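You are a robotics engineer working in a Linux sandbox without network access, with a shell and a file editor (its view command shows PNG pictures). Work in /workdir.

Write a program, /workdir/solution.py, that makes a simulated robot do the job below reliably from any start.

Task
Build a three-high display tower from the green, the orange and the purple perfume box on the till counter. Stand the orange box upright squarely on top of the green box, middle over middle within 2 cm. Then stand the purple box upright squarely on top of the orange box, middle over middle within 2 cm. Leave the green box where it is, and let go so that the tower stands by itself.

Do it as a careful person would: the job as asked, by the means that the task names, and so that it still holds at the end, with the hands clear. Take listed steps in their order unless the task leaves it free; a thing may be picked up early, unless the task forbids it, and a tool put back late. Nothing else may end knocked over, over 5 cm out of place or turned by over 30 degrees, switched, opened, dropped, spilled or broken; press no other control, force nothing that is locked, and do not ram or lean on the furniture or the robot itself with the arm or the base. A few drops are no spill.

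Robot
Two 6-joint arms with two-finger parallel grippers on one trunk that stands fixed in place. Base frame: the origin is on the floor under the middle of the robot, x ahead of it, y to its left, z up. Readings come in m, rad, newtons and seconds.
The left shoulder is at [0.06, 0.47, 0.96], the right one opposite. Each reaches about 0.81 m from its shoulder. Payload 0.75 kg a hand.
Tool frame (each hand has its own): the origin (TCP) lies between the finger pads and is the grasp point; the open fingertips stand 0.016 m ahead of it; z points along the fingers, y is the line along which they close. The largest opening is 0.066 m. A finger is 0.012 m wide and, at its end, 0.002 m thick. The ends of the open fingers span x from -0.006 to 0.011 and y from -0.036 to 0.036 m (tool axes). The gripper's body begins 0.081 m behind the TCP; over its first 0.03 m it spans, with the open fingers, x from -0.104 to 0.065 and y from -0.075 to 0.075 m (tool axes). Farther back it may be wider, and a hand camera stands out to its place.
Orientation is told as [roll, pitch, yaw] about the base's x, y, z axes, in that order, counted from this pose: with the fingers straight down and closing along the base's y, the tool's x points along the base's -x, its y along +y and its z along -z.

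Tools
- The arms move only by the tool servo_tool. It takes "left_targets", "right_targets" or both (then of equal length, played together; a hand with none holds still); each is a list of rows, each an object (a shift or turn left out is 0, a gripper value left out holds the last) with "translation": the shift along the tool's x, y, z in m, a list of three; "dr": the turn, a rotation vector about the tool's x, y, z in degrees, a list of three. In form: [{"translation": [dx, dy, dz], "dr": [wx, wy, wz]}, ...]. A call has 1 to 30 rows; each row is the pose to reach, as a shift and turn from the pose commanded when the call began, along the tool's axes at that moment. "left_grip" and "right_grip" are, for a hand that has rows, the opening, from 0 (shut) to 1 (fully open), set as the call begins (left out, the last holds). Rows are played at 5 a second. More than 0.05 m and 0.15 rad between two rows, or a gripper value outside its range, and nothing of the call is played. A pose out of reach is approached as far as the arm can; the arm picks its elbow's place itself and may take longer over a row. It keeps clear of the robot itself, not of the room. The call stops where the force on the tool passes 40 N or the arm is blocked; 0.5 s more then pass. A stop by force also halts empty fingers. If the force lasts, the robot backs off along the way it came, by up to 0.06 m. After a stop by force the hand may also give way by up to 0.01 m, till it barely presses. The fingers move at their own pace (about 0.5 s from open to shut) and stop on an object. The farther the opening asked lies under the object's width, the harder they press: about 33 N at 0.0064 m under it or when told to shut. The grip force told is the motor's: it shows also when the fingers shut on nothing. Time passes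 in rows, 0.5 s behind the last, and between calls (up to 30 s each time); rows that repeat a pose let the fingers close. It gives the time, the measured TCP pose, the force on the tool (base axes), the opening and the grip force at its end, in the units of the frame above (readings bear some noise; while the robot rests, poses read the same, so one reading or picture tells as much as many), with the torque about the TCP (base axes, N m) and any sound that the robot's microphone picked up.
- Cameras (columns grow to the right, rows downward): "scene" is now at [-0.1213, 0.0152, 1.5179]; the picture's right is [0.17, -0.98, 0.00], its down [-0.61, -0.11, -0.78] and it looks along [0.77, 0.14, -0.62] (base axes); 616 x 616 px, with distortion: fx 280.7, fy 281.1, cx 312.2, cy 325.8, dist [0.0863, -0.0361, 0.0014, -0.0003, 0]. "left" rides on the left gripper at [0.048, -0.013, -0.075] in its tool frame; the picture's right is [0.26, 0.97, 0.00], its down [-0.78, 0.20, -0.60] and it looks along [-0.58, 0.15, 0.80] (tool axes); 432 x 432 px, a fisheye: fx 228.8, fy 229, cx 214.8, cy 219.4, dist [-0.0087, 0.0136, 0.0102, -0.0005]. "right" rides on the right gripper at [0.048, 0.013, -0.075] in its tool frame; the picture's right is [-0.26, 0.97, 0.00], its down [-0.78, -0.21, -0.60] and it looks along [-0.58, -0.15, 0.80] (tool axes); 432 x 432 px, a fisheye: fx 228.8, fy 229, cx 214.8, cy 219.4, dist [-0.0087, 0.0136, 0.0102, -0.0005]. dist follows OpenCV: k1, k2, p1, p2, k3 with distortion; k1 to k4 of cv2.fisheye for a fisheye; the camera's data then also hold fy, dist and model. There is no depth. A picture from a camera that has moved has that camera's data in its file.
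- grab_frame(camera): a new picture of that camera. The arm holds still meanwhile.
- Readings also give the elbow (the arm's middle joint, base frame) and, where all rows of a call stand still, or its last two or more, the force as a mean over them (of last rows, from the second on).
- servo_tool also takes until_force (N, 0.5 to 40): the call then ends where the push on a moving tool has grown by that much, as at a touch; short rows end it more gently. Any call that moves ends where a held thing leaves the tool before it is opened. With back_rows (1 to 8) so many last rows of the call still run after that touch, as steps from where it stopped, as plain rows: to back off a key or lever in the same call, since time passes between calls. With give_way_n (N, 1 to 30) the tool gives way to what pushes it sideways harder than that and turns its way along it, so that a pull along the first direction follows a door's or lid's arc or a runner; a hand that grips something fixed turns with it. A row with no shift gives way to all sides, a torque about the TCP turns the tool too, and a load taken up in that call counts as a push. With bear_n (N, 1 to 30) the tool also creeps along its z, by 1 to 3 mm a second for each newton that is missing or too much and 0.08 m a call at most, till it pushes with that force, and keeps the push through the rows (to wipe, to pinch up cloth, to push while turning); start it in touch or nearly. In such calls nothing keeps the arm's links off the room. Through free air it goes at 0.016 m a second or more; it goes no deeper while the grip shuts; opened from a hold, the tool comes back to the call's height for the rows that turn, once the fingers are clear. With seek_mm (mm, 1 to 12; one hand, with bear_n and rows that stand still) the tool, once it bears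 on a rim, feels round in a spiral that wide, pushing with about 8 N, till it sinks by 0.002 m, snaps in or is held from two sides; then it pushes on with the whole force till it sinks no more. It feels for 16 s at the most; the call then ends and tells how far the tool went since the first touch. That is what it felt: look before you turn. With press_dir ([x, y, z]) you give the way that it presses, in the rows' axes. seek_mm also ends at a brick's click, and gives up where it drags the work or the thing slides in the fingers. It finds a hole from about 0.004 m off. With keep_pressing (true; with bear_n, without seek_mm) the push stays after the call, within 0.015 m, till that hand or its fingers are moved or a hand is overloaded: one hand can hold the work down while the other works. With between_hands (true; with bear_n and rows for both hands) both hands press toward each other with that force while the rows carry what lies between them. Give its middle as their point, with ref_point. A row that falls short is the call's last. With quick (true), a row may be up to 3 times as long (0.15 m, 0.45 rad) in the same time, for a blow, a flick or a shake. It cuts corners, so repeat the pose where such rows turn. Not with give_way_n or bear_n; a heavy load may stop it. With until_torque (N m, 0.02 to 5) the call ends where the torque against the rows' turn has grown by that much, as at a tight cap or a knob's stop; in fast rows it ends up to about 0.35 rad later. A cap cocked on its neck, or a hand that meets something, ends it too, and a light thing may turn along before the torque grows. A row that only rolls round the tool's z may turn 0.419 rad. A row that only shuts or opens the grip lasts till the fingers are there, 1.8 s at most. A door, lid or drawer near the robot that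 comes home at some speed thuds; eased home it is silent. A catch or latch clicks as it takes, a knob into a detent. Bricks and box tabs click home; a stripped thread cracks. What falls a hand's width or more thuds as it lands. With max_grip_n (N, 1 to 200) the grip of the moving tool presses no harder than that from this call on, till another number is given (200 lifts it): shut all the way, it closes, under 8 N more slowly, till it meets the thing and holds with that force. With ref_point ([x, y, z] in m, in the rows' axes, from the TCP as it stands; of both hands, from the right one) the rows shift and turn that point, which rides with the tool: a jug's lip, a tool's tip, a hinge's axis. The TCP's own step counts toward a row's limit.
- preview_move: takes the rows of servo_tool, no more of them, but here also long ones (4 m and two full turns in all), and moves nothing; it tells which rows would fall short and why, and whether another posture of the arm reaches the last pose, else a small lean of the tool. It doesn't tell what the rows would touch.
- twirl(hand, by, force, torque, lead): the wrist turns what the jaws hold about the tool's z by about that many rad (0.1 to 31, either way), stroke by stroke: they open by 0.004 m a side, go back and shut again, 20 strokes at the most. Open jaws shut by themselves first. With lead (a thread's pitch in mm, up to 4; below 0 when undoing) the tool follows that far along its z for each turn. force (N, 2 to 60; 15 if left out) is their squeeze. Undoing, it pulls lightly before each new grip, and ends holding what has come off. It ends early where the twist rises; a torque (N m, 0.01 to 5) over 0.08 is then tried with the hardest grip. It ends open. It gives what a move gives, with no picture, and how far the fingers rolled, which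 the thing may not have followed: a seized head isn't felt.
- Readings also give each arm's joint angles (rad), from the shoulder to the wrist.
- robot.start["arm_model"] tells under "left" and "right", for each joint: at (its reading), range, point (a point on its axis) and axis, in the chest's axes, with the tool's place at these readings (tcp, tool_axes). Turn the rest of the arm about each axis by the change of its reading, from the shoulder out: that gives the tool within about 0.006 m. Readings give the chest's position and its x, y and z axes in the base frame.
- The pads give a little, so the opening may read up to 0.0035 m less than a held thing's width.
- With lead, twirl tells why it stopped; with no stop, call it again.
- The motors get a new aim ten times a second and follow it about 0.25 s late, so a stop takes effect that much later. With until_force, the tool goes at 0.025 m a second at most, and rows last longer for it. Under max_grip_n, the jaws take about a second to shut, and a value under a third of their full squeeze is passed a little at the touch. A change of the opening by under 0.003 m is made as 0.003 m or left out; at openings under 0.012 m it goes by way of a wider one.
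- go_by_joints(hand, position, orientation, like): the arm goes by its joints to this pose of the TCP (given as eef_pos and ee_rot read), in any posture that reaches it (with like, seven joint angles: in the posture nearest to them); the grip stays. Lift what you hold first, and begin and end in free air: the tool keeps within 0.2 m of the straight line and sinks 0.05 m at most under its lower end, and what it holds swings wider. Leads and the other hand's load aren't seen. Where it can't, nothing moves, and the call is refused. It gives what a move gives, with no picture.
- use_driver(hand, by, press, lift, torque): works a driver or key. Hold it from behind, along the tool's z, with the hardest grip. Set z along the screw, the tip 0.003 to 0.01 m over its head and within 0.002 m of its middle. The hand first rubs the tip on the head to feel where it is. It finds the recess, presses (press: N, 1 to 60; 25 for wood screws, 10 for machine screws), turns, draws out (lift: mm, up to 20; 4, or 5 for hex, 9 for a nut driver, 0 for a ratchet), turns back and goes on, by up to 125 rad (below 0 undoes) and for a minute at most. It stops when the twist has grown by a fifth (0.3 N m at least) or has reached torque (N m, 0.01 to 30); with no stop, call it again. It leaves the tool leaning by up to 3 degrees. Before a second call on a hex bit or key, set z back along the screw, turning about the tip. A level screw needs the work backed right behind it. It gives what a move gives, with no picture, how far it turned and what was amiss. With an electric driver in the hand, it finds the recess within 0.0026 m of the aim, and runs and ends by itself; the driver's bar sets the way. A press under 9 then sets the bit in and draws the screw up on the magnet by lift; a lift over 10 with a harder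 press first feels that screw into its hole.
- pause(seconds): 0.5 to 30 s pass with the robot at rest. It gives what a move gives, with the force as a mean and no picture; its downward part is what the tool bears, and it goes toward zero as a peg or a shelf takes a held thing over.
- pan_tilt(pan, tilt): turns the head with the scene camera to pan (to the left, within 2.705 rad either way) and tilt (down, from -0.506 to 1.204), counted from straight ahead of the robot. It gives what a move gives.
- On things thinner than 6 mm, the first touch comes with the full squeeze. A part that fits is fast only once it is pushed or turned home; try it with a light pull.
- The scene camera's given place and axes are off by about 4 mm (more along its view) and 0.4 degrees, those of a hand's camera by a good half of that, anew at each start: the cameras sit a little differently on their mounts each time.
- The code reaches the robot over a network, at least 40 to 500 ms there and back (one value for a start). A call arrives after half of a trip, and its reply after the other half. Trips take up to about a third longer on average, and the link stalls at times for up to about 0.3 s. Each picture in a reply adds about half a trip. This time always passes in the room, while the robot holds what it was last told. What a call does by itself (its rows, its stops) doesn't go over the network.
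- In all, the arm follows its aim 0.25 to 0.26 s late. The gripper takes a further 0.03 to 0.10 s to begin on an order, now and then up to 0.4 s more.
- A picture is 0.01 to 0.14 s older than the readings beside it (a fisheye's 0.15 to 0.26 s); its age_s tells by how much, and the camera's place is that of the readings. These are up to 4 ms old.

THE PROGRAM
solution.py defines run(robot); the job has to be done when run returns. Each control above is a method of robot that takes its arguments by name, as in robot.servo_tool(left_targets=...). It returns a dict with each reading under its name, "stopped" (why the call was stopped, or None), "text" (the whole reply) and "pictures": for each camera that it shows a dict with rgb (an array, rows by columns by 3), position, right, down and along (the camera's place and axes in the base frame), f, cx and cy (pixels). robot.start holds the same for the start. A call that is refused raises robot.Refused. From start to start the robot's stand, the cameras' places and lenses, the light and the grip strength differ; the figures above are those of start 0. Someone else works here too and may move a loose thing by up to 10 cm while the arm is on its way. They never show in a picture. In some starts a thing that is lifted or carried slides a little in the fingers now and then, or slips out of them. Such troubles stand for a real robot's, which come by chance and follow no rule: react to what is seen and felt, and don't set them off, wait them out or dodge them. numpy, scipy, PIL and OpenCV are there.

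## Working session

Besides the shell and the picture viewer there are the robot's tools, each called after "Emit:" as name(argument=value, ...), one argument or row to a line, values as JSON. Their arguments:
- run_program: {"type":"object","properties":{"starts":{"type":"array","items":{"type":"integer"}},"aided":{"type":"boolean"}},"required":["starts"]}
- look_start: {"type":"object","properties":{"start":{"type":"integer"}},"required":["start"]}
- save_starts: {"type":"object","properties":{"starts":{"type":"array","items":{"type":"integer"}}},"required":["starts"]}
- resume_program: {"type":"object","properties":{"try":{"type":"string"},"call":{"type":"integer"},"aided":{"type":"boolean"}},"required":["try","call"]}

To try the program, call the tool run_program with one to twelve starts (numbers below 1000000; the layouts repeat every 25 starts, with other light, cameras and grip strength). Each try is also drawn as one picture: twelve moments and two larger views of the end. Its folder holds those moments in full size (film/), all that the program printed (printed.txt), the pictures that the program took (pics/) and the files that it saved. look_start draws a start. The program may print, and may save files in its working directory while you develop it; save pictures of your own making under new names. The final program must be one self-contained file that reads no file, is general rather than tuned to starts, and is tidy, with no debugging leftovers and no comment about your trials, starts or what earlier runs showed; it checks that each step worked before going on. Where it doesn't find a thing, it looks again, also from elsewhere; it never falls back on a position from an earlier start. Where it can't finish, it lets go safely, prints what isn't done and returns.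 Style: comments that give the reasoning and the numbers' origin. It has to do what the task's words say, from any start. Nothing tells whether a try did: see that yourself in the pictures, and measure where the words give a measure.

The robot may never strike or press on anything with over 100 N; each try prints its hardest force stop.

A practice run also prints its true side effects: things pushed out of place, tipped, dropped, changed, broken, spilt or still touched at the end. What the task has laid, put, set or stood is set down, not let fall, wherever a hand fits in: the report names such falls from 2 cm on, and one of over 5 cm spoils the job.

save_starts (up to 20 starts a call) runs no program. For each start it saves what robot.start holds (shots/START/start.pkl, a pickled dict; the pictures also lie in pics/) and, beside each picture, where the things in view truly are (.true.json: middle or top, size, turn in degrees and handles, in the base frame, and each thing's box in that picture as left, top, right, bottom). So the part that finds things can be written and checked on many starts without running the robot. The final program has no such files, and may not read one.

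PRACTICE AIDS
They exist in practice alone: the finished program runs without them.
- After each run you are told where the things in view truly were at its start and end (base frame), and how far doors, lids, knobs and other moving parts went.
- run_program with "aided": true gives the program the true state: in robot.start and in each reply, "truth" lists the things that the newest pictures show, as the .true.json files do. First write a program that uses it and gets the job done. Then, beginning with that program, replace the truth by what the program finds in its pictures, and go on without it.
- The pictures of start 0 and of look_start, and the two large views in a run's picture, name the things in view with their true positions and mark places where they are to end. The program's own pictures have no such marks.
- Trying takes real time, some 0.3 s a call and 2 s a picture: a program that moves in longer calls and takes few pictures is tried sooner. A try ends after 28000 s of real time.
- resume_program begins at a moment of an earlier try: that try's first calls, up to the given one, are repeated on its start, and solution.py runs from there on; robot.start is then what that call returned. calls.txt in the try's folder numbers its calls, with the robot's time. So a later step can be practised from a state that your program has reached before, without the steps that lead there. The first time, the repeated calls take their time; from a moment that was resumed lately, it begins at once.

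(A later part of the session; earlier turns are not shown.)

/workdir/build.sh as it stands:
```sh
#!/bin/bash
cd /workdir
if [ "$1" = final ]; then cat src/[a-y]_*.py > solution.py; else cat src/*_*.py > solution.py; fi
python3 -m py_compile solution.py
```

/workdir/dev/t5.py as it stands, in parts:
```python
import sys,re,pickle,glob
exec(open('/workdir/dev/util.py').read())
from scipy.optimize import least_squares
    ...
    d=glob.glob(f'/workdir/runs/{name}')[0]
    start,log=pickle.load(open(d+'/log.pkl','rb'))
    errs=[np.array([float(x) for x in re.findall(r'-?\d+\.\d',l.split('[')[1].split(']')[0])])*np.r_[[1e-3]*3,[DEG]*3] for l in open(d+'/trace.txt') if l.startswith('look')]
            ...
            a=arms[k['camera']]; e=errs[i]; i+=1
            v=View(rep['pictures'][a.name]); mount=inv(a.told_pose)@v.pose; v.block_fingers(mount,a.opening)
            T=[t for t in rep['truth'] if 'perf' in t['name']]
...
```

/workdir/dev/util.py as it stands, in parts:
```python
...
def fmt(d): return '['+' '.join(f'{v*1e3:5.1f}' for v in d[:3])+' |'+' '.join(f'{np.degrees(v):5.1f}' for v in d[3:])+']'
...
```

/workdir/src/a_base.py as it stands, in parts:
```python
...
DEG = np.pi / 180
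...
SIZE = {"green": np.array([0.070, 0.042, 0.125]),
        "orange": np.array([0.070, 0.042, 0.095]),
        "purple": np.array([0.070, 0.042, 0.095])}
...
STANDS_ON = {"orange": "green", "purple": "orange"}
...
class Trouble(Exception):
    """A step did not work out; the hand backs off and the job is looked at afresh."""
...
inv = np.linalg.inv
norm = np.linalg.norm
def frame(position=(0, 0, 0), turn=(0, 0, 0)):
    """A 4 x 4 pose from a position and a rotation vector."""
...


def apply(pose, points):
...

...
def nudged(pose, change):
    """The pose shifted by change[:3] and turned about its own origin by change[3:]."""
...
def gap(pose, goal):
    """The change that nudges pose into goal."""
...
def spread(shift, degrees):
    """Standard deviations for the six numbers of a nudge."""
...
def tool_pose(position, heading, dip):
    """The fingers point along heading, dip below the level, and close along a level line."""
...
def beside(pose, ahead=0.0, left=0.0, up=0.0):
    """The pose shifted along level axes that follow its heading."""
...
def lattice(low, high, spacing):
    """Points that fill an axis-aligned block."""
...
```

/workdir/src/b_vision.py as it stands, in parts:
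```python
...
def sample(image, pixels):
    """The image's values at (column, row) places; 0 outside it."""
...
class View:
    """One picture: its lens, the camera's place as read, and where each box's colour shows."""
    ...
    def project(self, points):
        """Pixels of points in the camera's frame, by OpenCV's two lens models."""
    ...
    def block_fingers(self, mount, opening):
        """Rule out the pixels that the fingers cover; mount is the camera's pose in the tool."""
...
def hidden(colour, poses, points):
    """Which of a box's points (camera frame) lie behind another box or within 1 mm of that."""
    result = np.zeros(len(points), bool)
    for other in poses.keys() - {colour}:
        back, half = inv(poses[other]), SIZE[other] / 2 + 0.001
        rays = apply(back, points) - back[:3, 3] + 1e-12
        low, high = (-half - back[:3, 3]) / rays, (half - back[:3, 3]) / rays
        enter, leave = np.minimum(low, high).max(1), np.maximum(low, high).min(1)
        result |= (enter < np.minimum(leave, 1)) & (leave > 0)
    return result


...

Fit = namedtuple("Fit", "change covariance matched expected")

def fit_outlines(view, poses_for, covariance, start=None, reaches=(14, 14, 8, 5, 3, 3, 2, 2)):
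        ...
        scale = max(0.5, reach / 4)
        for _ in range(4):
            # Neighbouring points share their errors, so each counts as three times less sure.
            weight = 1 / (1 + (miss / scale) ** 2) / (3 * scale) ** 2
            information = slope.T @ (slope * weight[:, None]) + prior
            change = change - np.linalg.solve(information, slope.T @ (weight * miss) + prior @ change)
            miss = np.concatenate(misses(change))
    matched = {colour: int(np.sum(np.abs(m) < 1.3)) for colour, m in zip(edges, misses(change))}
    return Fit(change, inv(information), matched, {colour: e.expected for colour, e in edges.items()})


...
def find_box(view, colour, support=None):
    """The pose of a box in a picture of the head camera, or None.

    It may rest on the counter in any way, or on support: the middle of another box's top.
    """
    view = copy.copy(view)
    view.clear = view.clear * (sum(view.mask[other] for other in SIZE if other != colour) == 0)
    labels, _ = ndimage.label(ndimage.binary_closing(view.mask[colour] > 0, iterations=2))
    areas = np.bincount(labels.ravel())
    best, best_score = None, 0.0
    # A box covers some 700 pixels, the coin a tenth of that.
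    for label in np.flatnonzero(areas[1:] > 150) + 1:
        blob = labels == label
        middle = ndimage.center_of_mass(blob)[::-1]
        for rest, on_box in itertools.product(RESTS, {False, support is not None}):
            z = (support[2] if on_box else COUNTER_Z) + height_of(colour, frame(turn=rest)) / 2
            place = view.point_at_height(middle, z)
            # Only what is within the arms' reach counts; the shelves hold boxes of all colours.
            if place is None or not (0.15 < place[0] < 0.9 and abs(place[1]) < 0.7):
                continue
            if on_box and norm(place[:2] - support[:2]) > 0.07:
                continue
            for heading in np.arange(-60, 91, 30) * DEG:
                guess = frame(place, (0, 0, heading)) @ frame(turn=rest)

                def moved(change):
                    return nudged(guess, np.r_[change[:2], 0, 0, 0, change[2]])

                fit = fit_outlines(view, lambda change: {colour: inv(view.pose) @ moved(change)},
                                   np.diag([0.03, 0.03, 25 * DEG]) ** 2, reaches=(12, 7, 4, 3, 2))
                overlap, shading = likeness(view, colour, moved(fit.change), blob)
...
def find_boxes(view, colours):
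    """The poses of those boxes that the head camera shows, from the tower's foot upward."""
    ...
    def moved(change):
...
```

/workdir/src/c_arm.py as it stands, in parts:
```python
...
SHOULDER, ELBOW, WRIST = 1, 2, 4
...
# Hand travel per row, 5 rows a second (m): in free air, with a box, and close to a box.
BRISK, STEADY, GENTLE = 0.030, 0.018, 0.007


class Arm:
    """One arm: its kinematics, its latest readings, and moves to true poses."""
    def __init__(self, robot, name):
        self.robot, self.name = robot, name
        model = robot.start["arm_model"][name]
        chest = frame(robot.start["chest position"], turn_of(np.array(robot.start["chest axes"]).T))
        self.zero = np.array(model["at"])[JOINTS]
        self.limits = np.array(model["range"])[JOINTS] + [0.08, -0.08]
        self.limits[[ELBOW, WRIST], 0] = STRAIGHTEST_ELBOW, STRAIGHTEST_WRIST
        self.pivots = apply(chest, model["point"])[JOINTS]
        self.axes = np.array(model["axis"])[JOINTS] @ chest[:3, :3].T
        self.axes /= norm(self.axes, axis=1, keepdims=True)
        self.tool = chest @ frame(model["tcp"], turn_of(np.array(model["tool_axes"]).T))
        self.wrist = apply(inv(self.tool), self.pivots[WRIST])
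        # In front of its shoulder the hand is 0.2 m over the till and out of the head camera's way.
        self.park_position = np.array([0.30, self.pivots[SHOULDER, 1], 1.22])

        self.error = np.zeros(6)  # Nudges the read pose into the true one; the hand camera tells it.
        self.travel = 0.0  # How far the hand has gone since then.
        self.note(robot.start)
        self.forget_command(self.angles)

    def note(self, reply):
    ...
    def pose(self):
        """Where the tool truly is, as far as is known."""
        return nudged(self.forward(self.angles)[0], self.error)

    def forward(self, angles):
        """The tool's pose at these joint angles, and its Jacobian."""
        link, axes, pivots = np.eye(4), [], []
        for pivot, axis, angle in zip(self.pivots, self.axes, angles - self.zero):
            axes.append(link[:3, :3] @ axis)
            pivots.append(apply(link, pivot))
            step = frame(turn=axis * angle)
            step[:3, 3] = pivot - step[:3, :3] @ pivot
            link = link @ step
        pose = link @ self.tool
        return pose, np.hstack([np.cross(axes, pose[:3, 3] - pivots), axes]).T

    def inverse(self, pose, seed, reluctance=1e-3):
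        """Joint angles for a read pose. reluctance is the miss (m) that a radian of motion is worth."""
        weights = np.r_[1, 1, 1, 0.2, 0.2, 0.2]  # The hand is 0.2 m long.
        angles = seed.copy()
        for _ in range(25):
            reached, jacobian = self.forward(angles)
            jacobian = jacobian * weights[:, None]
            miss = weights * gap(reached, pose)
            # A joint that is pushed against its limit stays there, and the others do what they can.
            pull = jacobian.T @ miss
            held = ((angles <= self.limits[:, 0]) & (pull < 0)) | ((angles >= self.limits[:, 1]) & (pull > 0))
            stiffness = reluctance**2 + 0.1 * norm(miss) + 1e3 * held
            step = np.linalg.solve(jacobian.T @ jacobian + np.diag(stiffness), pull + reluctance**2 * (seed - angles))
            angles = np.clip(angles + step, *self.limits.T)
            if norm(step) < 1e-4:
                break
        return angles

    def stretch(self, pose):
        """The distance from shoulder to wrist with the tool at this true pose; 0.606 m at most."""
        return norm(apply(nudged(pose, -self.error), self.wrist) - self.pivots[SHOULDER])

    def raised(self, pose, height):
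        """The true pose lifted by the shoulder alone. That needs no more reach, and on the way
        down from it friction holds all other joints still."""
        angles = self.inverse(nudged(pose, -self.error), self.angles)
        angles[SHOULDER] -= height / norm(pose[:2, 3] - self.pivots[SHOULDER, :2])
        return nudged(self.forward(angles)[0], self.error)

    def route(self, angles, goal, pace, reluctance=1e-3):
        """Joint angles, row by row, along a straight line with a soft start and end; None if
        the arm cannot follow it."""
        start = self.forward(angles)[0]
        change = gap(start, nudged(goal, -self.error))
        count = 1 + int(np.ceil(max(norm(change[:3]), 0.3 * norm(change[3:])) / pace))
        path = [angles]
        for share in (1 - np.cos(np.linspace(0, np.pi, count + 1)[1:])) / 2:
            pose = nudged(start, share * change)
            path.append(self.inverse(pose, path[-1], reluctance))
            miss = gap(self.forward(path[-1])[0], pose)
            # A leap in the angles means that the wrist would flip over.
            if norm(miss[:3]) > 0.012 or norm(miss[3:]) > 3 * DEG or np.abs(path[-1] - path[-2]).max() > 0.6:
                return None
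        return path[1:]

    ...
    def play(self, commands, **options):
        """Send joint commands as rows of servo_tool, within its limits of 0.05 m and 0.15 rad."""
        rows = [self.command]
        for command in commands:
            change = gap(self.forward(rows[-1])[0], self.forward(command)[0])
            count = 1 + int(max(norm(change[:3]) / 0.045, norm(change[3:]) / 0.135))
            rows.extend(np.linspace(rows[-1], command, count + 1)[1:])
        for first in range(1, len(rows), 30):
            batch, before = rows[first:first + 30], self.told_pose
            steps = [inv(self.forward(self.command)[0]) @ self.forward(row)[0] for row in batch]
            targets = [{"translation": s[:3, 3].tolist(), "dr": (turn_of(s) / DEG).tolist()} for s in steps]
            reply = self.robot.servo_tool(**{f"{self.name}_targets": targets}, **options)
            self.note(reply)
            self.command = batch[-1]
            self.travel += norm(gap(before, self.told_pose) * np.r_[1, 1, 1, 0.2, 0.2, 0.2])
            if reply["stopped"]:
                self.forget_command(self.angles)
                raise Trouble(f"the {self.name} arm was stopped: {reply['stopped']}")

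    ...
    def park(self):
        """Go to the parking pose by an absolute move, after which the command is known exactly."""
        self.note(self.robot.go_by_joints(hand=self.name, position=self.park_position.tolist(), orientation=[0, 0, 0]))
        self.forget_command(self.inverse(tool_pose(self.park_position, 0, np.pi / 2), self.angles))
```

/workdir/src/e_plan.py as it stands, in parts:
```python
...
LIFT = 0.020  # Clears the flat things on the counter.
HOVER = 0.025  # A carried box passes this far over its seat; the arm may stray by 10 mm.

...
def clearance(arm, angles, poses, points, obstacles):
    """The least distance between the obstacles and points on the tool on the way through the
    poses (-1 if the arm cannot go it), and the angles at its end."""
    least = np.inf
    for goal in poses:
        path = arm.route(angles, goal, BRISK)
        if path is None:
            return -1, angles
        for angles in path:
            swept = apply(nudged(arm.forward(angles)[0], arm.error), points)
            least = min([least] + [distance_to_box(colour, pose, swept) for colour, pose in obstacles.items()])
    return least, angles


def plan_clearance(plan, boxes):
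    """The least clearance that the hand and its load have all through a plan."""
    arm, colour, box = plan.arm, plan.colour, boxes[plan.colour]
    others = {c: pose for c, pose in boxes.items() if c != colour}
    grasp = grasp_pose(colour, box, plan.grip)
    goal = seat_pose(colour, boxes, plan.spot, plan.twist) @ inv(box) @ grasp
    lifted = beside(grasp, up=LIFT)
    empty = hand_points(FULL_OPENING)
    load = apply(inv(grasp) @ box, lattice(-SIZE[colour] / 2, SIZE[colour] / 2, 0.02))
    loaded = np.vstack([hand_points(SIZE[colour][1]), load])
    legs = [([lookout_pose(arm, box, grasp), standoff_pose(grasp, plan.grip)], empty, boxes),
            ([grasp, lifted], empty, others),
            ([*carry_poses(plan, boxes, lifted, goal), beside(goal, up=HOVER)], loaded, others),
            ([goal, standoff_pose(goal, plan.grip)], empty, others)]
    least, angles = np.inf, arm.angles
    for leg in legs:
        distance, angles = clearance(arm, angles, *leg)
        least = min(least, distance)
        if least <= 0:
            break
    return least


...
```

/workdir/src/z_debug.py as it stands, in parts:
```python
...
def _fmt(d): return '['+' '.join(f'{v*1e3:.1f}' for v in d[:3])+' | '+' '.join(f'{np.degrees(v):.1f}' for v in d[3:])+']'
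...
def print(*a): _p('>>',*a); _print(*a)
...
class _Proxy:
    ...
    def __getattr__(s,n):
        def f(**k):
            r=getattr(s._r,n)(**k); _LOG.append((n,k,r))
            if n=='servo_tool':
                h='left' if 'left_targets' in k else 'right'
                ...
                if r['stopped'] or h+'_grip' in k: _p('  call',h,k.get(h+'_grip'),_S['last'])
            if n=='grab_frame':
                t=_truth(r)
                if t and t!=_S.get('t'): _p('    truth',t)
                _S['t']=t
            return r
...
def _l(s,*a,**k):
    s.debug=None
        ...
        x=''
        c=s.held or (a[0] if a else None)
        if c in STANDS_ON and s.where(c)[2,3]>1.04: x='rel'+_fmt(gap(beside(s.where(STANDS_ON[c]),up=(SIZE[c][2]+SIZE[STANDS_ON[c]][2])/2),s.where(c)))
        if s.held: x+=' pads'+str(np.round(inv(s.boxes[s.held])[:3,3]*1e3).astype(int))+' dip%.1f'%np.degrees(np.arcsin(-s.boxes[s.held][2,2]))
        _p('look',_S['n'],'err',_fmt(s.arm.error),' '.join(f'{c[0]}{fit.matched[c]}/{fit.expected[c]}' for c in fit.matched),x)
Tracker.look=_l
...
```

```bash
cd /workdir && cp -r src src_v1 && python3 - <<'E'
import re
def sub(f,a,b,n=1):
    s=open(f).read(); assert s.count(a)>=1,(f,a); open(f,'w').write(s.replace(a,b) if n==0 else s.replace(a,b,n))
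# ---- vision
f='src/b_vision.py'
sub(f,'''    """Which of a box's points (camera frame) lie behind another box or within 1 mm of that."""
    result = np.zeros(len(points), bool)
    for other in poses.keys() - {colour}:
        back, half = inv(poses[other]), SIZE[other] / 2 + 0.001
''','''    """Which of a box's points (camera frame) lie behind another box. That one is taken 1 mm
    larger but lower, so that it covers the edges that it stands on and not those that stand on it."""
    result = np.zeros(len(points), bool)
    for other in poses.keys() - {colour}:
        back, half = inv(poses[other] @ frame((0, 0, -0.003))), SIZE[other] / 2 + 0.001
''')
sub(f,'''    view = copy.copy(view)
    view.clear = view.clear * (sum(view.mask[other] for other in SIZE if other != colour) == 0)
    labels''','''    whole, view = view.clear, copy.copy(view)
    labels''')
sub(f,'''            if on_box and norm(place[:2] - support[:2]) > 0.07:
                continue
''','''            if on_box:
                if norm(place[:2] - support[:2]) > 0.07:
                    continue
                place[:2] = support[:2]
            # Any other box may be in front of this one, except the one that it stands on.
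            in_front = SIZE.keys() - {colour, STANDS_ON[colour] if on_box else None}
            view.clear = whole * (sum(view.mask[other] for other in in_front) == 0)
''')
# ---- arm
f='src/c_arm.py'
sub(f,'''        self.error = np.zeros(6)  # Nudges the read pose into the true one; the hand camera tells it.
''','''        # What the readings miss, as the hand camera tells it: an offset for each joint, then a shift
        # and a turn of the tool for all else.
        self.error = np.zeros(12)
''')
sub(f,'''        return nudged(self.forward(self.angles)[0], self.error)

    def forward(self, angles):
        """The tool's pose at these joint angles, and its Jacobian."""
        link, axes, pivots = np.eye(4), [], []
        for pivot, axis, angle in zip(self.pivots, self.axes, angles - self.zero):''','''        return self.pose_at(self.angles, self.error)

    def pose_at(self, angles, error):
        return self.forward(angles, error)[0]

    def forward(self, angles, error):
        """The tool's pose at these joint readings, and its Jacobian."""
        link, axes, pivots = np.eye(4), [], []
        for pivot, axis, angle in zip(self.pivots, self.axes, angles + error[:6] - self.zero):''')
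sub(f,'''        pose = link @ self.tool
''','''        pose = link @ self.tool @ frame(error[6:9], error[9:])
''')
sub(f,'''    def inverse(self, pose, seed, reluctance=1e-3):
        """Joint angles for a read pose. reluctance''','''    def inverse(self, pose, error, seed, reluctance=1e-3):
        """Joint readings for a pose. reluctance''')
sub(f,"reached, jacobian = self.forward(angles)","reached, jacobian = self.forward(angles, error)")
sub(f,'''    def stretch(self, pose):
        """The distance from shoulder to wrist with the tool at this true pose; 0.606 m at most."""
        return norm(apply(nudged(pose, -self.error), self.wrist) - self.pivots[SHOULDER])
''','''    def shoulder_to_wrist(self, pose):
        return apply(pose, self.wrist - self.error[6:9]) - self.pivots[SHOULDER]

    def stretch(self, pose):
        """How far the wrist is from the shoulder with the tool at this true pose; 0.606 m at most."""
        return norm(self.shoulder_to_wrist(pose))
''')
sub(f,'''        angles = self.inverse(nudged(pose, -self.error), self.angles)
        angles[SHOULDER] -= height / norm(pose[:2, 3] - self.pivots[SHOULDER, :2])
        return nudged(self.forward(angles)[0], self.error)
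''','''        shoulder, axis = self.pivots[SHOULDER], np.cross(self.shoulder_to_wrist(pose), [0, 0, 1])
        angle = height / norm(pose[:2, 3] - shoulder[:2])
        return frame(shoulder, axis / norm(axis) * angle) @ frame(-shoulder) @ pose
''')
sub(f,'''        start = self.forward(angles)[0]
        change = gap(start, nudged(goal, -self.error))''','''        start = self.pose_at(angles, self.error)
        change = gap(start, goal)''')
sub(f,'''self.inverse(pose, path[-1], reluctance))
            miss = gap(self.forward(path[-1])[0], pose)''','''self.inverse(pose, self.error, path[-1], reluctance))
            miss = gap(self.pose_at(path[-1], self.error), pose)''')
sub(f,"gap(self.forward(rows[-1])[0], self.forward(command)[0])","gap(self.pose_at(rows[-1], AS_READ), self.pose_at(command, AS_READ))")
sub(f,"inv(self.forward(self.command)[0]) @ self.forward(row)[0]","inv(self.pose_at(self.command, AS_READ)) @ self.pose_at(row, AS_READ)")
sub(f,"self.inverse(tool_pose(self.park_position, 0, np.pi / 2), self.angles)","self.inverse(tool_pose(self.park_position, 0, np.pi / 2), AS_READ, self.angles)")
sub(f,'''BRISK, STEADY, GENTLE = 0.030, 0.018, 0.007
''','''BRISK, STEADY, GENTLE = 0.030, 0.018, 0.007
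AS_READ = np.zeros(12)  # No error: the arm as its controller takes it to be.
''')
sub(f,"return apply(pose, self.wrist - self.error[6:9]) - self.pivots[SHOULDER]","return apply(pose @ inv(frame(self.error[6:9], self.error[9:])), self.wrist) - self.pivots[SHOULDER]")
f='src/e_plan.py'
sub(f,"apply(nudged(arm.forward(angles)[0], arm.error), points)","apply(arm.pose_at(angles, arm.error), points)")
sub(f,"beside(goal, up=HOVER)], loaded","arm.raised(goal, HOVER)], loaded")
sub(f,"HOVER = 0.025  # A carried box passes this far over its seat; the arm may stray by 10 mm.","HOVER = 0.035  # A box comes in this far over its seat: the arm may stray by 10 mm, and the box may slide.")
E
cat > src/d_track.py <<'E'

# ---------------------------------------------------------------------- tracking from the hand

# A box that is where it is thought to be shows 70 to 100 % of its outline, a moved one under half.
WELL_SEEN = 0.6


def shares_of(fit):
    """For each box that is well in view, the share of its outline that was found."""
    return {colour: fit.matched[colour] / count for colour, count in fit.expected.items() if count >= 20}


class Tracker:
    """A Kalman filter over one arm's reading error and the boxes' poses, fed by its hand camera."""

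    def __init__(self, arm, boxes):
        self.arm, self.boxes = arm, dict(boxes)
        self.held = None  # The colour in the fingers; that box's pose is kept in the tool's frame.
        self.part = {colour: slice(6 * i + 12, 6 * i + 18) for i, colour in enumerate(boxes)}
        # The large joints read wrong by about 1 degree, those of the wrist by 3. The head camera
        # places each box to 4 mm and 3 degrees, and its own mounting shifts them all by 8 mm.
        joints = np.array([1, 1, 1, 3, 3, 3]) * DEG
        resting = np.r_[0.004, 0.004, 0.0005, 0.2 * DEG, 0.2 * DEG, 3 * DEG]
        self.covariance = np.diag(np.r_[joints, spread(0.004, 1), np.tile(resting, len(boxes))] ** 2)
        self.covariance[12:, 12:] += np.tile(np.diag([0.008, 0.008, 0, 0, 0, 0]) ** 2, (len(boxes),) * 2)

    def where(self, colour):
        return self.arm.pose @ self.boxes[colour] if colour == self.held else self.boxes[colour]

    def all_boxes(self):
        return {colour: self.where(colour) for colour in self.boxes}

    def hold(self, colour):
        """Let a box ride with the tool from now on, or with None leave the held one where it is."""
        changed = colour or self.held
        pose = self.where(changed)
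        self.boxes[changed] = inv(self.arm.pose) @ pose if colour else pose
        self.held = colour
        # A box shifts a little as the fingers shut or open.
        part = self.part[changed]
        self.covariance[part, :] = self.covariance[:, part] = 0
        self.covariance[part, part] = np.diag(spread(0.004, 3) ** 2)

    def look(self):
        """Take a picture and update all poses. Returns, for each box in view, the share of its
        outline that was found. If nothing fits, nothing is changed."""
        arm = self.arm
        view = View(arm.robot.grab_frame(camera=arm.name)["pictures"][arm.name])
        mount = inv(arm.told_pose) @ view.pose
        view.block_fingers(mount, arm.opening)
        if self.held:
            self.follow_slide(view, mount)

        def poses_for(change):
            world = inv(arm.pose_at(arm.angles, arm.error + change[:12]) @ mount)
            return {colour: (inv(mount) if colour == self.held else world) @ nudged(pose, change[self.part[colour]])
                    for colour, pose in self.boxes.items()}

        # What the joint offsets leave drifts by some 2 mm and 0.6 degrees in 0.1 m. Boxes at rest stay put.
        way = min(arm.travel, 0.25)
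        drift = [np.zeros(6), spread(0.0007 + 0.012 * way, 0.2 + 4 * way)]
        drift += [spread(0.005, 5) if colour == self.held else np.r_[3e-4, 3e-4, 1e-5, 1e-4, 1e-4, 0.2 * DEG]
                  for colour in self.boxes]
        covariance = self.covariance + np.diag(np.concatenate(drift) ** 2)
        fit = fit_outlines(view, poses_for, covariance)
        if min(shares_of(fit).values(), default=0) < WELL_SEEN:
            second = fit_outlines(view, poses_for, covariance, self.rough_turn(view, poses_for))
            fit = max(fit, second, key=lambda each: sum(each.matched.values()) - each.surprise)
        shares = shares_of(fit)

        # A box that is not where it was must not pull at the others.
        astray = [colour for colour, share in shares.items() if share < WELL_SEEN]
        if astray:
            for colour in astray:
                view.mask[colour] = np.zeros_like(view.clear)
            fit = fit_outlines(view, poses_for, covariance, fit.change)
        # Beyond 8 standard deviations, it is not the hand that is off: a box has been moved.
        if len(astray) == len(shares) or fit.surprise > 8**2:
            return dict.fromkeys(shares, 0.0)
        arm.error = arm.error + fit.change[:12]
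        self.boxes = {colour: nudged(pose, fit.change[self.part[colour]]) for colour, pose in self.boxes.items()}
        self.covariance, arm.travel = fit.covariance, 0.0
        return shares

    def rough_turn(self, view, poses_for):
        """The turn of the hand that lays the boxes best over their colours, for when they are
        farther off than the search for edges goes."""
        inner = lattice([-0.45] * 3, [0.45] * 3, 0.3)
        reward = {colour: view.mask[colour] - 0.3 * view.clear for colour in self.boxes}

        def hits(change):
            return sum(sample(reward[colour], view.project(apply(pose, inner * SIZE[colour]))).sum()
                       for colour, pose in poses_for(change).items())

        # The turns are about the wrist.
        changes = [np.r_[np.zeros(6), np.cross(self.arm.wrist, turn), turn, np.zeros(6 * len(self.boxes))]
                   for turn in lattice((-8, -8, 0), (8, 8, 0), 1.6) * DEG]
        return max(changes, key=hits)

    def follow_slide(self, view, mount):
        """If the held box has left its outline, search for it farther down and swung round the pads."""
        colour, best_share = self.held, 0.0
        before, down = self.boxes[colour], -self.arm.pose[2, :3]
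        for drop, swing in itertools.product((0, 0.012, 0.024, 0.036, 0.048), (0, -12, 12, -24)):
            guess = frame(turn=(0, -swing * DEG, 0)) @ frame(drop * down) @ before
            fit = fit_outlines(view, lambda change: {colour: inv(mount) @ nudged(guess, change)},
                               np.diag([0.008, 0.002, 0.008, 2 * DEG, 8 * DEG, 2 * DEG]) ** 2)
            share = fit.matched[colour] / max(fit.expected[colour], 30)
            if share > best_share:
                self.boxes[colour], best_share = nudged(guess, fit.change), share
            if share > 0.85:
                break
        if best_share < WELL_SEEN:
            self.boxes[colour] = before

    def confirm(self, *colours):
        """Look, and insist that these boxes are seen where they should be."""
        shares = self.look()
        for colour in colours:
            if shares.get(colour, 0) < WELL_SEEN:
                raise Trouble(f"the hand camera does not show the {colour} box where it should be")
        return shares

E
python3 - <<'E'
def sub(f,a,b,n=1):
    s=open(f).read(); assert s.count(a)>=1,(f,a); open(f,'w').write(s.replace(a,b,n))
f='/workdir/src/b_vision.py'
sub(f,'Fit = namedtuple("Fit", "change covariance matched expected")','# surprise is the squared size of the change, in standard deviations.\nFit = namedtuple("Fit", "change covariance surprise matched expected")')
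sub(f,'''    return Fit(change, inv(information), matched, {colour: e.expected for colour, e in edges.items()})''','''    return Fit(change, inv(information), change @ prior @ change, matched,
               {colour: e.expected for colour, e in edges.items()})''')
f='/workdir/src/z_debug.py'
sub(f,"'err',_fmt(s.arm.error),","'err',_fmt(gap(s.arm.pose_at(s.arm.angles,AS_READ),s.arm.pose)),'s%.0f'%fit.surprise,")
sub(f,"c=s.held or (a[0] if a else None)","c=s.held or max(s.boxes,key=lambda c:s.boxes[c][2,3])")
E
cat > dev/replay.py <<'E'
# replays a log through the tracker and the survey; compares with the truth if the run was aided
import sys,re,pickle,glob
exec(open('/workdir/dev/util.py').read())
from multiprocessing import Pool
_fo=fit_outlines; L={}
def fit_outlines(*a,**k):
    L['fit']=_fo(*a,**k); return L['fit']
class R:
    def grab_frame(s,**k): return s.rep
def truth(rep,last):
    T=[t for t in rep.get('truth',[]) if 'perf' in t['name']]; out=dict(last)
    if len(T)==3 and not last:
        T.sort(key=lambda t:t['centre'][1]); return {c:np.array(t['centre'])+[0,0,.0005] for c,t in zip(('orange','green','purple'),T)}
    if len(T)==3:
        rest=[t for t in T if t['size'][2]<.11]; g=[t for t in T if t['size'][2]>.11]
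        if len(g)!=1: return out
        out['green']=np.array(g[0]['centre'])+[0,0,.0005]; P=[np.array(t['centre'])+[0,0,.0005] for t in rest]
        d=lambda P:min(norm(P[0]-last['orange']),norm(P[1]-last['purple']))
        if d(P[::-1])<d(P): P=P[::-1]
        out['orange'],out['purple']=P
    return out
def one(d):
    o=[d.split('/')[-1]]
    start,log=pickle.load(open(d+'/log.pkl','rb'))
    r=R(); r.start=start; arms={n:Arm(r,n) for n in('left','right')}; tr=None; T=truth(start,{})
    for n,k,rep in log:
        if n in('servo_tool','go_by_joints'):
            for a in arms.values():
                b=a.told_pose; a.note(rep); a.travel+=norm(gap(b,a.told_pose)*np.r_[1,1,1,.2,.2,.2])
            if tr and n=='servo_tool':
                g=k.get(tr.arm.name+'_grip')
                if g==0 and tr.arm.opening>.03: tr.hold(min(tr.boxes,key=lambda c:norm(tr.boxes[c][:3,3]-tr.arm.pose[:3,3])))
                if g==1 and tr.held: tr.hold(None)
        if n!='grab_frame': continue
        T=truth(rep,T)
        if k['camera']=='scene':
            B=find_boxes(View(rep['pictures']['scene']),SIZE); tr=None; W=B; s='survey '+' '.join(c[0]+str(np.round(p[:3,3]*1e3).astype(int)) for c,p in B.items())
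        else:
            tr=tr or Tracker(arms[k['camera']],B); r.rep=rep; before=tr.arm.pose; sh=tr.look(); W=tr.all_boxes(); f=L['fit']
            s='  look jump'+fmt(gap(before,tr.arm.pose))+' s%2.0f '%f.surprise+' '.join(f'{c[0]}{f.matched[c]}/{f.expected[c]}' for c in f.matched if f.expected[c])+(' H' if tr.held else '')
        for c,l in STANDS_ON.items():
            if c in W and l in W and W[c][2,3]>1.04 and (tr is None or c==max(W,key=lambda c:W[c][2,3])):
                rel=W[c][:3,3]-W[l][:3,3]
                s+=f' {c[0]}-relerr'+str(np.round((rel-(T[c]-T[l]))*1e3).astype(int)) if T else f' {c[0]}-rel'+str(np.round(rel*1e3).astype(int))
        o.append(s)
    return '\n'.join(re.sub(' +',' ',l) for l in o)
if __name__=='__main__':
    ds=[d for n in sys.argv[1:] for d in sorted(glob.glob(f'/workdir/runs/{n}'))]
    with Pool(4) as p: print('\n'.join(p.map(one,ds)))
E
nproc; export OMP_NUM_THREADS=1 OPENBLAS_NUM_THREADS=1; time python3 dev/replay.py '007*'
```

```text
2
007_start0
survey g[532 12 962] o[ 494 -127 948] p[494 151 948]
 look jump[ -4.4 6.5 7.1 | -1.7 -1.0 2.5] s 3 g92/92 o153/156 p59/59
 look jump[ -1.5 -0.2 -1.2 | 0.0 -0.2 0.2] s 0 g104/105 o136/136
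 look jump[ 1.2 -0.2 0.6 | 0.1 0.1 0.3] s 1 g62/63 o117/122
 look jump[ -0.1 -0.1 -0.1 | -0.1 -0.1 0.0] s 0 g69/72 o81/81 H
 look jump[ -0.5 -0.0 0.4 | 0.1 -0.0 0.1] s 0 g64/66 o81/81 p50/50 H
 look jump[ 0.5 1.0 0.8 | 0.2 0.2 0.3] s 0 g69/69 o80/81 H o-relerr[-1 -2 1]
 look jump[ 0.1 -1.5 1.1 | -0.2 0.1 0.2] s 1 g9/11 o77/81 H o-relerr[-2 -2 4]
 look jump[ 0.3 0.1 -0.7 | -0.0 -0.1 -0.0] s 0 g5/11 o78/81 H o-relerr[-2 -2 2]
 look jump[ -0.1 -0.1 0.6 | 0.1 0.1 -0.1] s 0 g6/16 o78/81 H o-relerr[-2 -2 2]
survey g[536 12 962] o[ 535 12 1072] p[494 151 948] o-relerr[-5 0 0]
 look jump[ -4.5 -0.7 3.3 | 2.4 -0.7 -1.0] s 2 g77/89 o1/3 p156/156 o-relerr[-4 2 0]
 look jump[ 0.3 -1.7 -3.3 | 0.2 0.1 -0.3] s 1 g120/124 p134/136 o-relerr[-4 2 0]
 look jump[ 1.1 0.7 -1.5 | 0.2 -0.2 -0.0] s 1 g62/67 p89/111 o-relerr[-4 2 0]
 look jump[ 0.3 -0.7 0.5 | -0.1 -0.1 -0.0] s 0 g76/78 p74/75 H o-relerr[-4 2 0]
 look jump[ 0.2 -1.5 1.5 | -0.0 -0.2 -0.3] s 1 g81/81 p74/75 H o-relerr[-4 2 0]
 look jump[ -0.4 2.0 0.6 | 0.2 0.4 0.2] s 1 o70/70 p70/75 H p-relerr[-1 1 1]
 look jump[ 0.0 0.0 0.0 | 0.0 0.0 0.0] s 0 p74/74 H p-relerr[-1 1 2]
 look jump[ 0.0 -0.4 -0.1 | -0.1 -0.0 0.1] s 0 o1/1 p73/74 H p-relerr[-1 1 1]
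 look jump[ 0.0 -0.0 0.0 | -0.0 -0.0 0.0] s 0 o2/2 p69/73 H p-relerr[1 1 2]
survey g[536 11 962] o[ 536 14 1072] p[ 533 14 1168] o-relerr[-3 3 0] p-relerr[-4 -3 0]
007_start1
survey g[553 68 962] o[513 -76 948] p[509 208 948]
 look jump[ 6.0 -0.5 10.5 | 1.6 -3.2 -0.8] s 3 g124/145 o169/169 p54/54
 look jump[ -2.0 -3.5 0.1 | -0.3 -0.3 -0.2] s 2 g82/86 o132/136 p13/13
 look jump[ 1.4 0.7 -2.5 | 0.3 -0.3 -0.0] s 3 g55/56 o109/112
 look jump[ 0.0 -0.0 -0.1 | 0.0 -0.0 0.0] s 0 g59/59 o74/77 H
 look jump[ -0.2 0.3 0.4 | 0.1 -0.3 0.1] s 0 g27/27 o74/77 p45/45 H
 look jump[ 0.3 0.6 0.5 | -0.1 -0.1 -0.0] s 0 g31/31 o76/77 p64/64 H o-relerr[-1 -1 0]
 look jump[ 0.0 0.0 0.0 | 0.0 0.0 0.0] s 0 g0/20 o80/80 H o-relerr[-1 1 -1]
 look jump[ 0.0 0.0 0.0 | 0.0 0.0 0.0] s 0 g0/19 o80/80 H o-relerr[-2 0 0]
 look jump[ -1.1 -0.9 0.6 | -0.0 0.1 0.0] s 0 g18/21 o79/80 H o-relerr[-2 0 1]
survey g[555 69 962] o[ 556 70 1072] p[509 208 948] o-relerr[-1 0 0]
 look jump[ 0.6 0.3 2.3 | 0.0 0.6 0.8] s 2 g75/99 o22/22 p163/163 o-relerr[ 2 -1 0]
 look jump[ -0.3 -0.6 -2.6 | 0.0 0.3 -0.2] s 1 g71/79 p127/136 o-relerr[ 1 -1 0]
 look jump[ 0.0 -0.2 -0.2 | 0.2 -0.3 0.0] s 0 g59/59 p114/115 o-relerr[ 2 -1 0]
 look jump[ -0.8 0.9 -0.8 | 0.3 0.1 -0.0] s 1 g75/76 p84/86 H o-relerr[ 2 -1 0]
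 look jump[ 0.8 -0.1 1.3 | -0.4 -0.0 -0.2] s 1 g58/58 p82/86 H o-relerr[ 2 -1 0]
survey g[555 68 962] o[ 556 70 1072] p[462 127 948] o-relerr[-2 0 0]
 look jump[ 1.3 -0.5 1.8 | 0.3 0.7 0.3] s 2 g57/59 o61/70 p163/163 o-relerr[-1 -1 0]
 look jump[ -3.2 -1.3 -1.7 | -0.3 -0.5 1.8] s 8 g62/79 o36/45 p127/136 o-relerr[0 0 0]
 look jump[ 2.3 1.5 -1.8 | 0.4 0.1 -1.4] s 8 g37/38 o25/25 p110/115 o-relerr[-1 0 0]
 look jump[ 0.1 -0.6 0.4 | -0.1 0.0 -0.0] s 0 g52/55 p83/83 H o-relerr[-1 1 0]
 look jump[ 0.2 0.6 0.3 | -0.0 -0.0 0.0] s 1 g57/59 p78/78 H o-relerr[-1 1 0]
 look jump[ 1.4 -0.5 1.0 | -0.3 0.1 -0.4] s 1 o118/118 p79/81 H p-relerr[-2 -1 1]
 look jump[ 1.2 -0.1 -1.2 | -0.1 -0.1 0.3] s 1 o30/43 p85/85 H p-relerr[1 1 1]
 look jump[ 0.4 -0.1 -0.8 | 0.0 0.0 -0.0] s 0 o21/21 p84/85 H p-relerr[0 1 0]
 look jump[ -0.2 -0.4 0.1 | -0.0 0.0 0.1] s 0 o16/18 p85/85 H p-relerr[0 1 1]
survey g[554 69 962] o[ 555 73 1072] p[ 558 73 1168] o-relerr[-2 2 0] p-relerr[ 5 -2 0]
 look jump[ -1.2 1.2 0.5 | 0.2 1.1 1.5] s 8 o42/47 p128/130 p-relerr[-2 1 0]
 look jump[ 0.7 -1.8 -3.6 | 0.9 -0.1 -0.1] s 3 g0/1 o76/83 p164/164 p-relerr[0 0 0]
survey g[554 69 962] o[ 555 73 1072] p[ 558 73 1168] o-relerr[-2 2 0] p-relerr[ 4 -2 0]
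007_start2
survey g[437 -38 962] o[ 398 -178 948] p[398 102 948]
 look jump[ -1.0 1.0 8.2 | -3.6 -0.6 2.1] s 3 g108/116 o156/156 p48/48
 look jump[ -1.2 0.9 -3.0 | -0.0 -0.1 0.3] s 1 g82/86 o135/136
 look jump[ 1.7 0.2 -0.2 | 0.1 -0.4 -0.1] s 1 g58/60 o113/120
 look jump[ -0.8 -2.1 -1.1 | -0.3 -0.0 0.0] s 3 g71/73 o75/77 H
 look jump[ -0.9 0.8 1.0 | 0.3 -0.3 0.4] s 2 g56/56 o82/86 p46/52 H
 look jump[ 0.5 -0.1 1.3 | -0.1 0.5 0.1] s 1 g64/64 o84/85 p10/10 H o-relerr[-2 -1 2]
 look jump[ 0.4 -1.7 1.0 | -0.2 0.1 0.2] s 1 g3/3 o85/86 H o-relerr[-3 -2 2]
 look jump[ 0.1 0.2 -0.2 | 0.0 -0.0 -0.0] s 0 g3/7 o86/87 H o-relerr[-2 -3 3]
 look jump[ -0.1 0.0 -0.2 | -0.0 -0.0 0.0] s 0 g3/8 o83/86 H o-relerr[-1 -4 1]
survey g[440 -39 962] o[ 441 -36 1072] p[397 103 948] o-relerr[-3 1 0]
 look jump[ -2.5 1.4 0.7 | 0.5 0.6 0.1] s 1 g70/81 o20/20 p139/145 o-relerr[ 0 -1 0]
 look jump[ -2.3 0.4 -1.4 | -0.2 -0.5 -0.2] s 1 g79/79 o0/18 p130/136 o-relerr[ 0 -1 0]
 look jump[ 0.7 0.0 -1.1 | 0.1 -0.1 0.2] s 1 g53/53 o0/22 p106/115 o-relerr[0 0 0]
 look jump[ -0.0 -0.0 -0.3 | 0.1 -0.1 -0.0] s 0 g59/59 o0/12 p72/80 H o-relerr[0 0 0]
 look jump[ 0.1 -1.4 0.2 | -0.1 0.0 -0.3] s 0 g26/30 o23/23 p79/79 H o-relerr[0 0 0]
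 look jump[ 0.5 -0.5 0.2 | -0.4 0.1 -0.3] s 0 g18/19 o44/44 p77/78 H p-relerr[-2 1 2]
 look jump[ 2.3 -0.5 -0.2 | 0.1 0.2 0.1] s 1 o37/37 p79/83 H p-relerr[1 0 1]
 look jump[ 0.0 -0.2 -0.1 | -0.1 0.1 0.0] s 0 o27/27 p72/83 H p-relerr[1 1 0]
 look jump[ 0.3 -0.2 -0.4 | 0.3 0.1 -0.1] s 0 o40/41 p59/83 H p-relerr[1 1 0]
survey g[440 -39 962] o[ 442 -36 1072] p[ 450 -36 1168] o-relerr[-3 0 0] p-relerr[0 0 0]
real	0m14.010s
user	0m24.676s
sys	0m0.377s
```

```bash
cd /workdir && sed -i 's/Beyond 8 standard/Beyond 6 standard/; s/fit.surprise > 8\*\*2/fit.surprise > 6**2/' src/d_track.py && ./build.sh && cat > dev/sum.sh <<'E'
#!/bin/bash
# one line per try: pad positions through each hold, troubles, peak force
for d in /workdir/runs/$1*/; do
python3 - $d <<'P'
import sys,re
o=[];F=0;last=None
for l in open(sys.argv[1]+'trace.txt'):
    F=max([F]+[int(x) for x in re.findall(r' F(\d+)',l)])
    if l.startswith('survey'): o.append('|'); last=None
    m=re.search(r'pads\[ *(-?\d+) +(-?\d+) +(-?\d+)\] dip(-?[\d.]+)',l)
    if m: o.append(f'{m[3]}/{float(m[4]):.0f}')
    if l.startswith('>>'): o.append('<'+l[3:].strip()[-60:]+'>')
print(sys.argv[1].split('/')[-2],'F',F,' '.join(o))
P
done
E
chmod +x dev/sum.sh
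```

```text
(no output)
```

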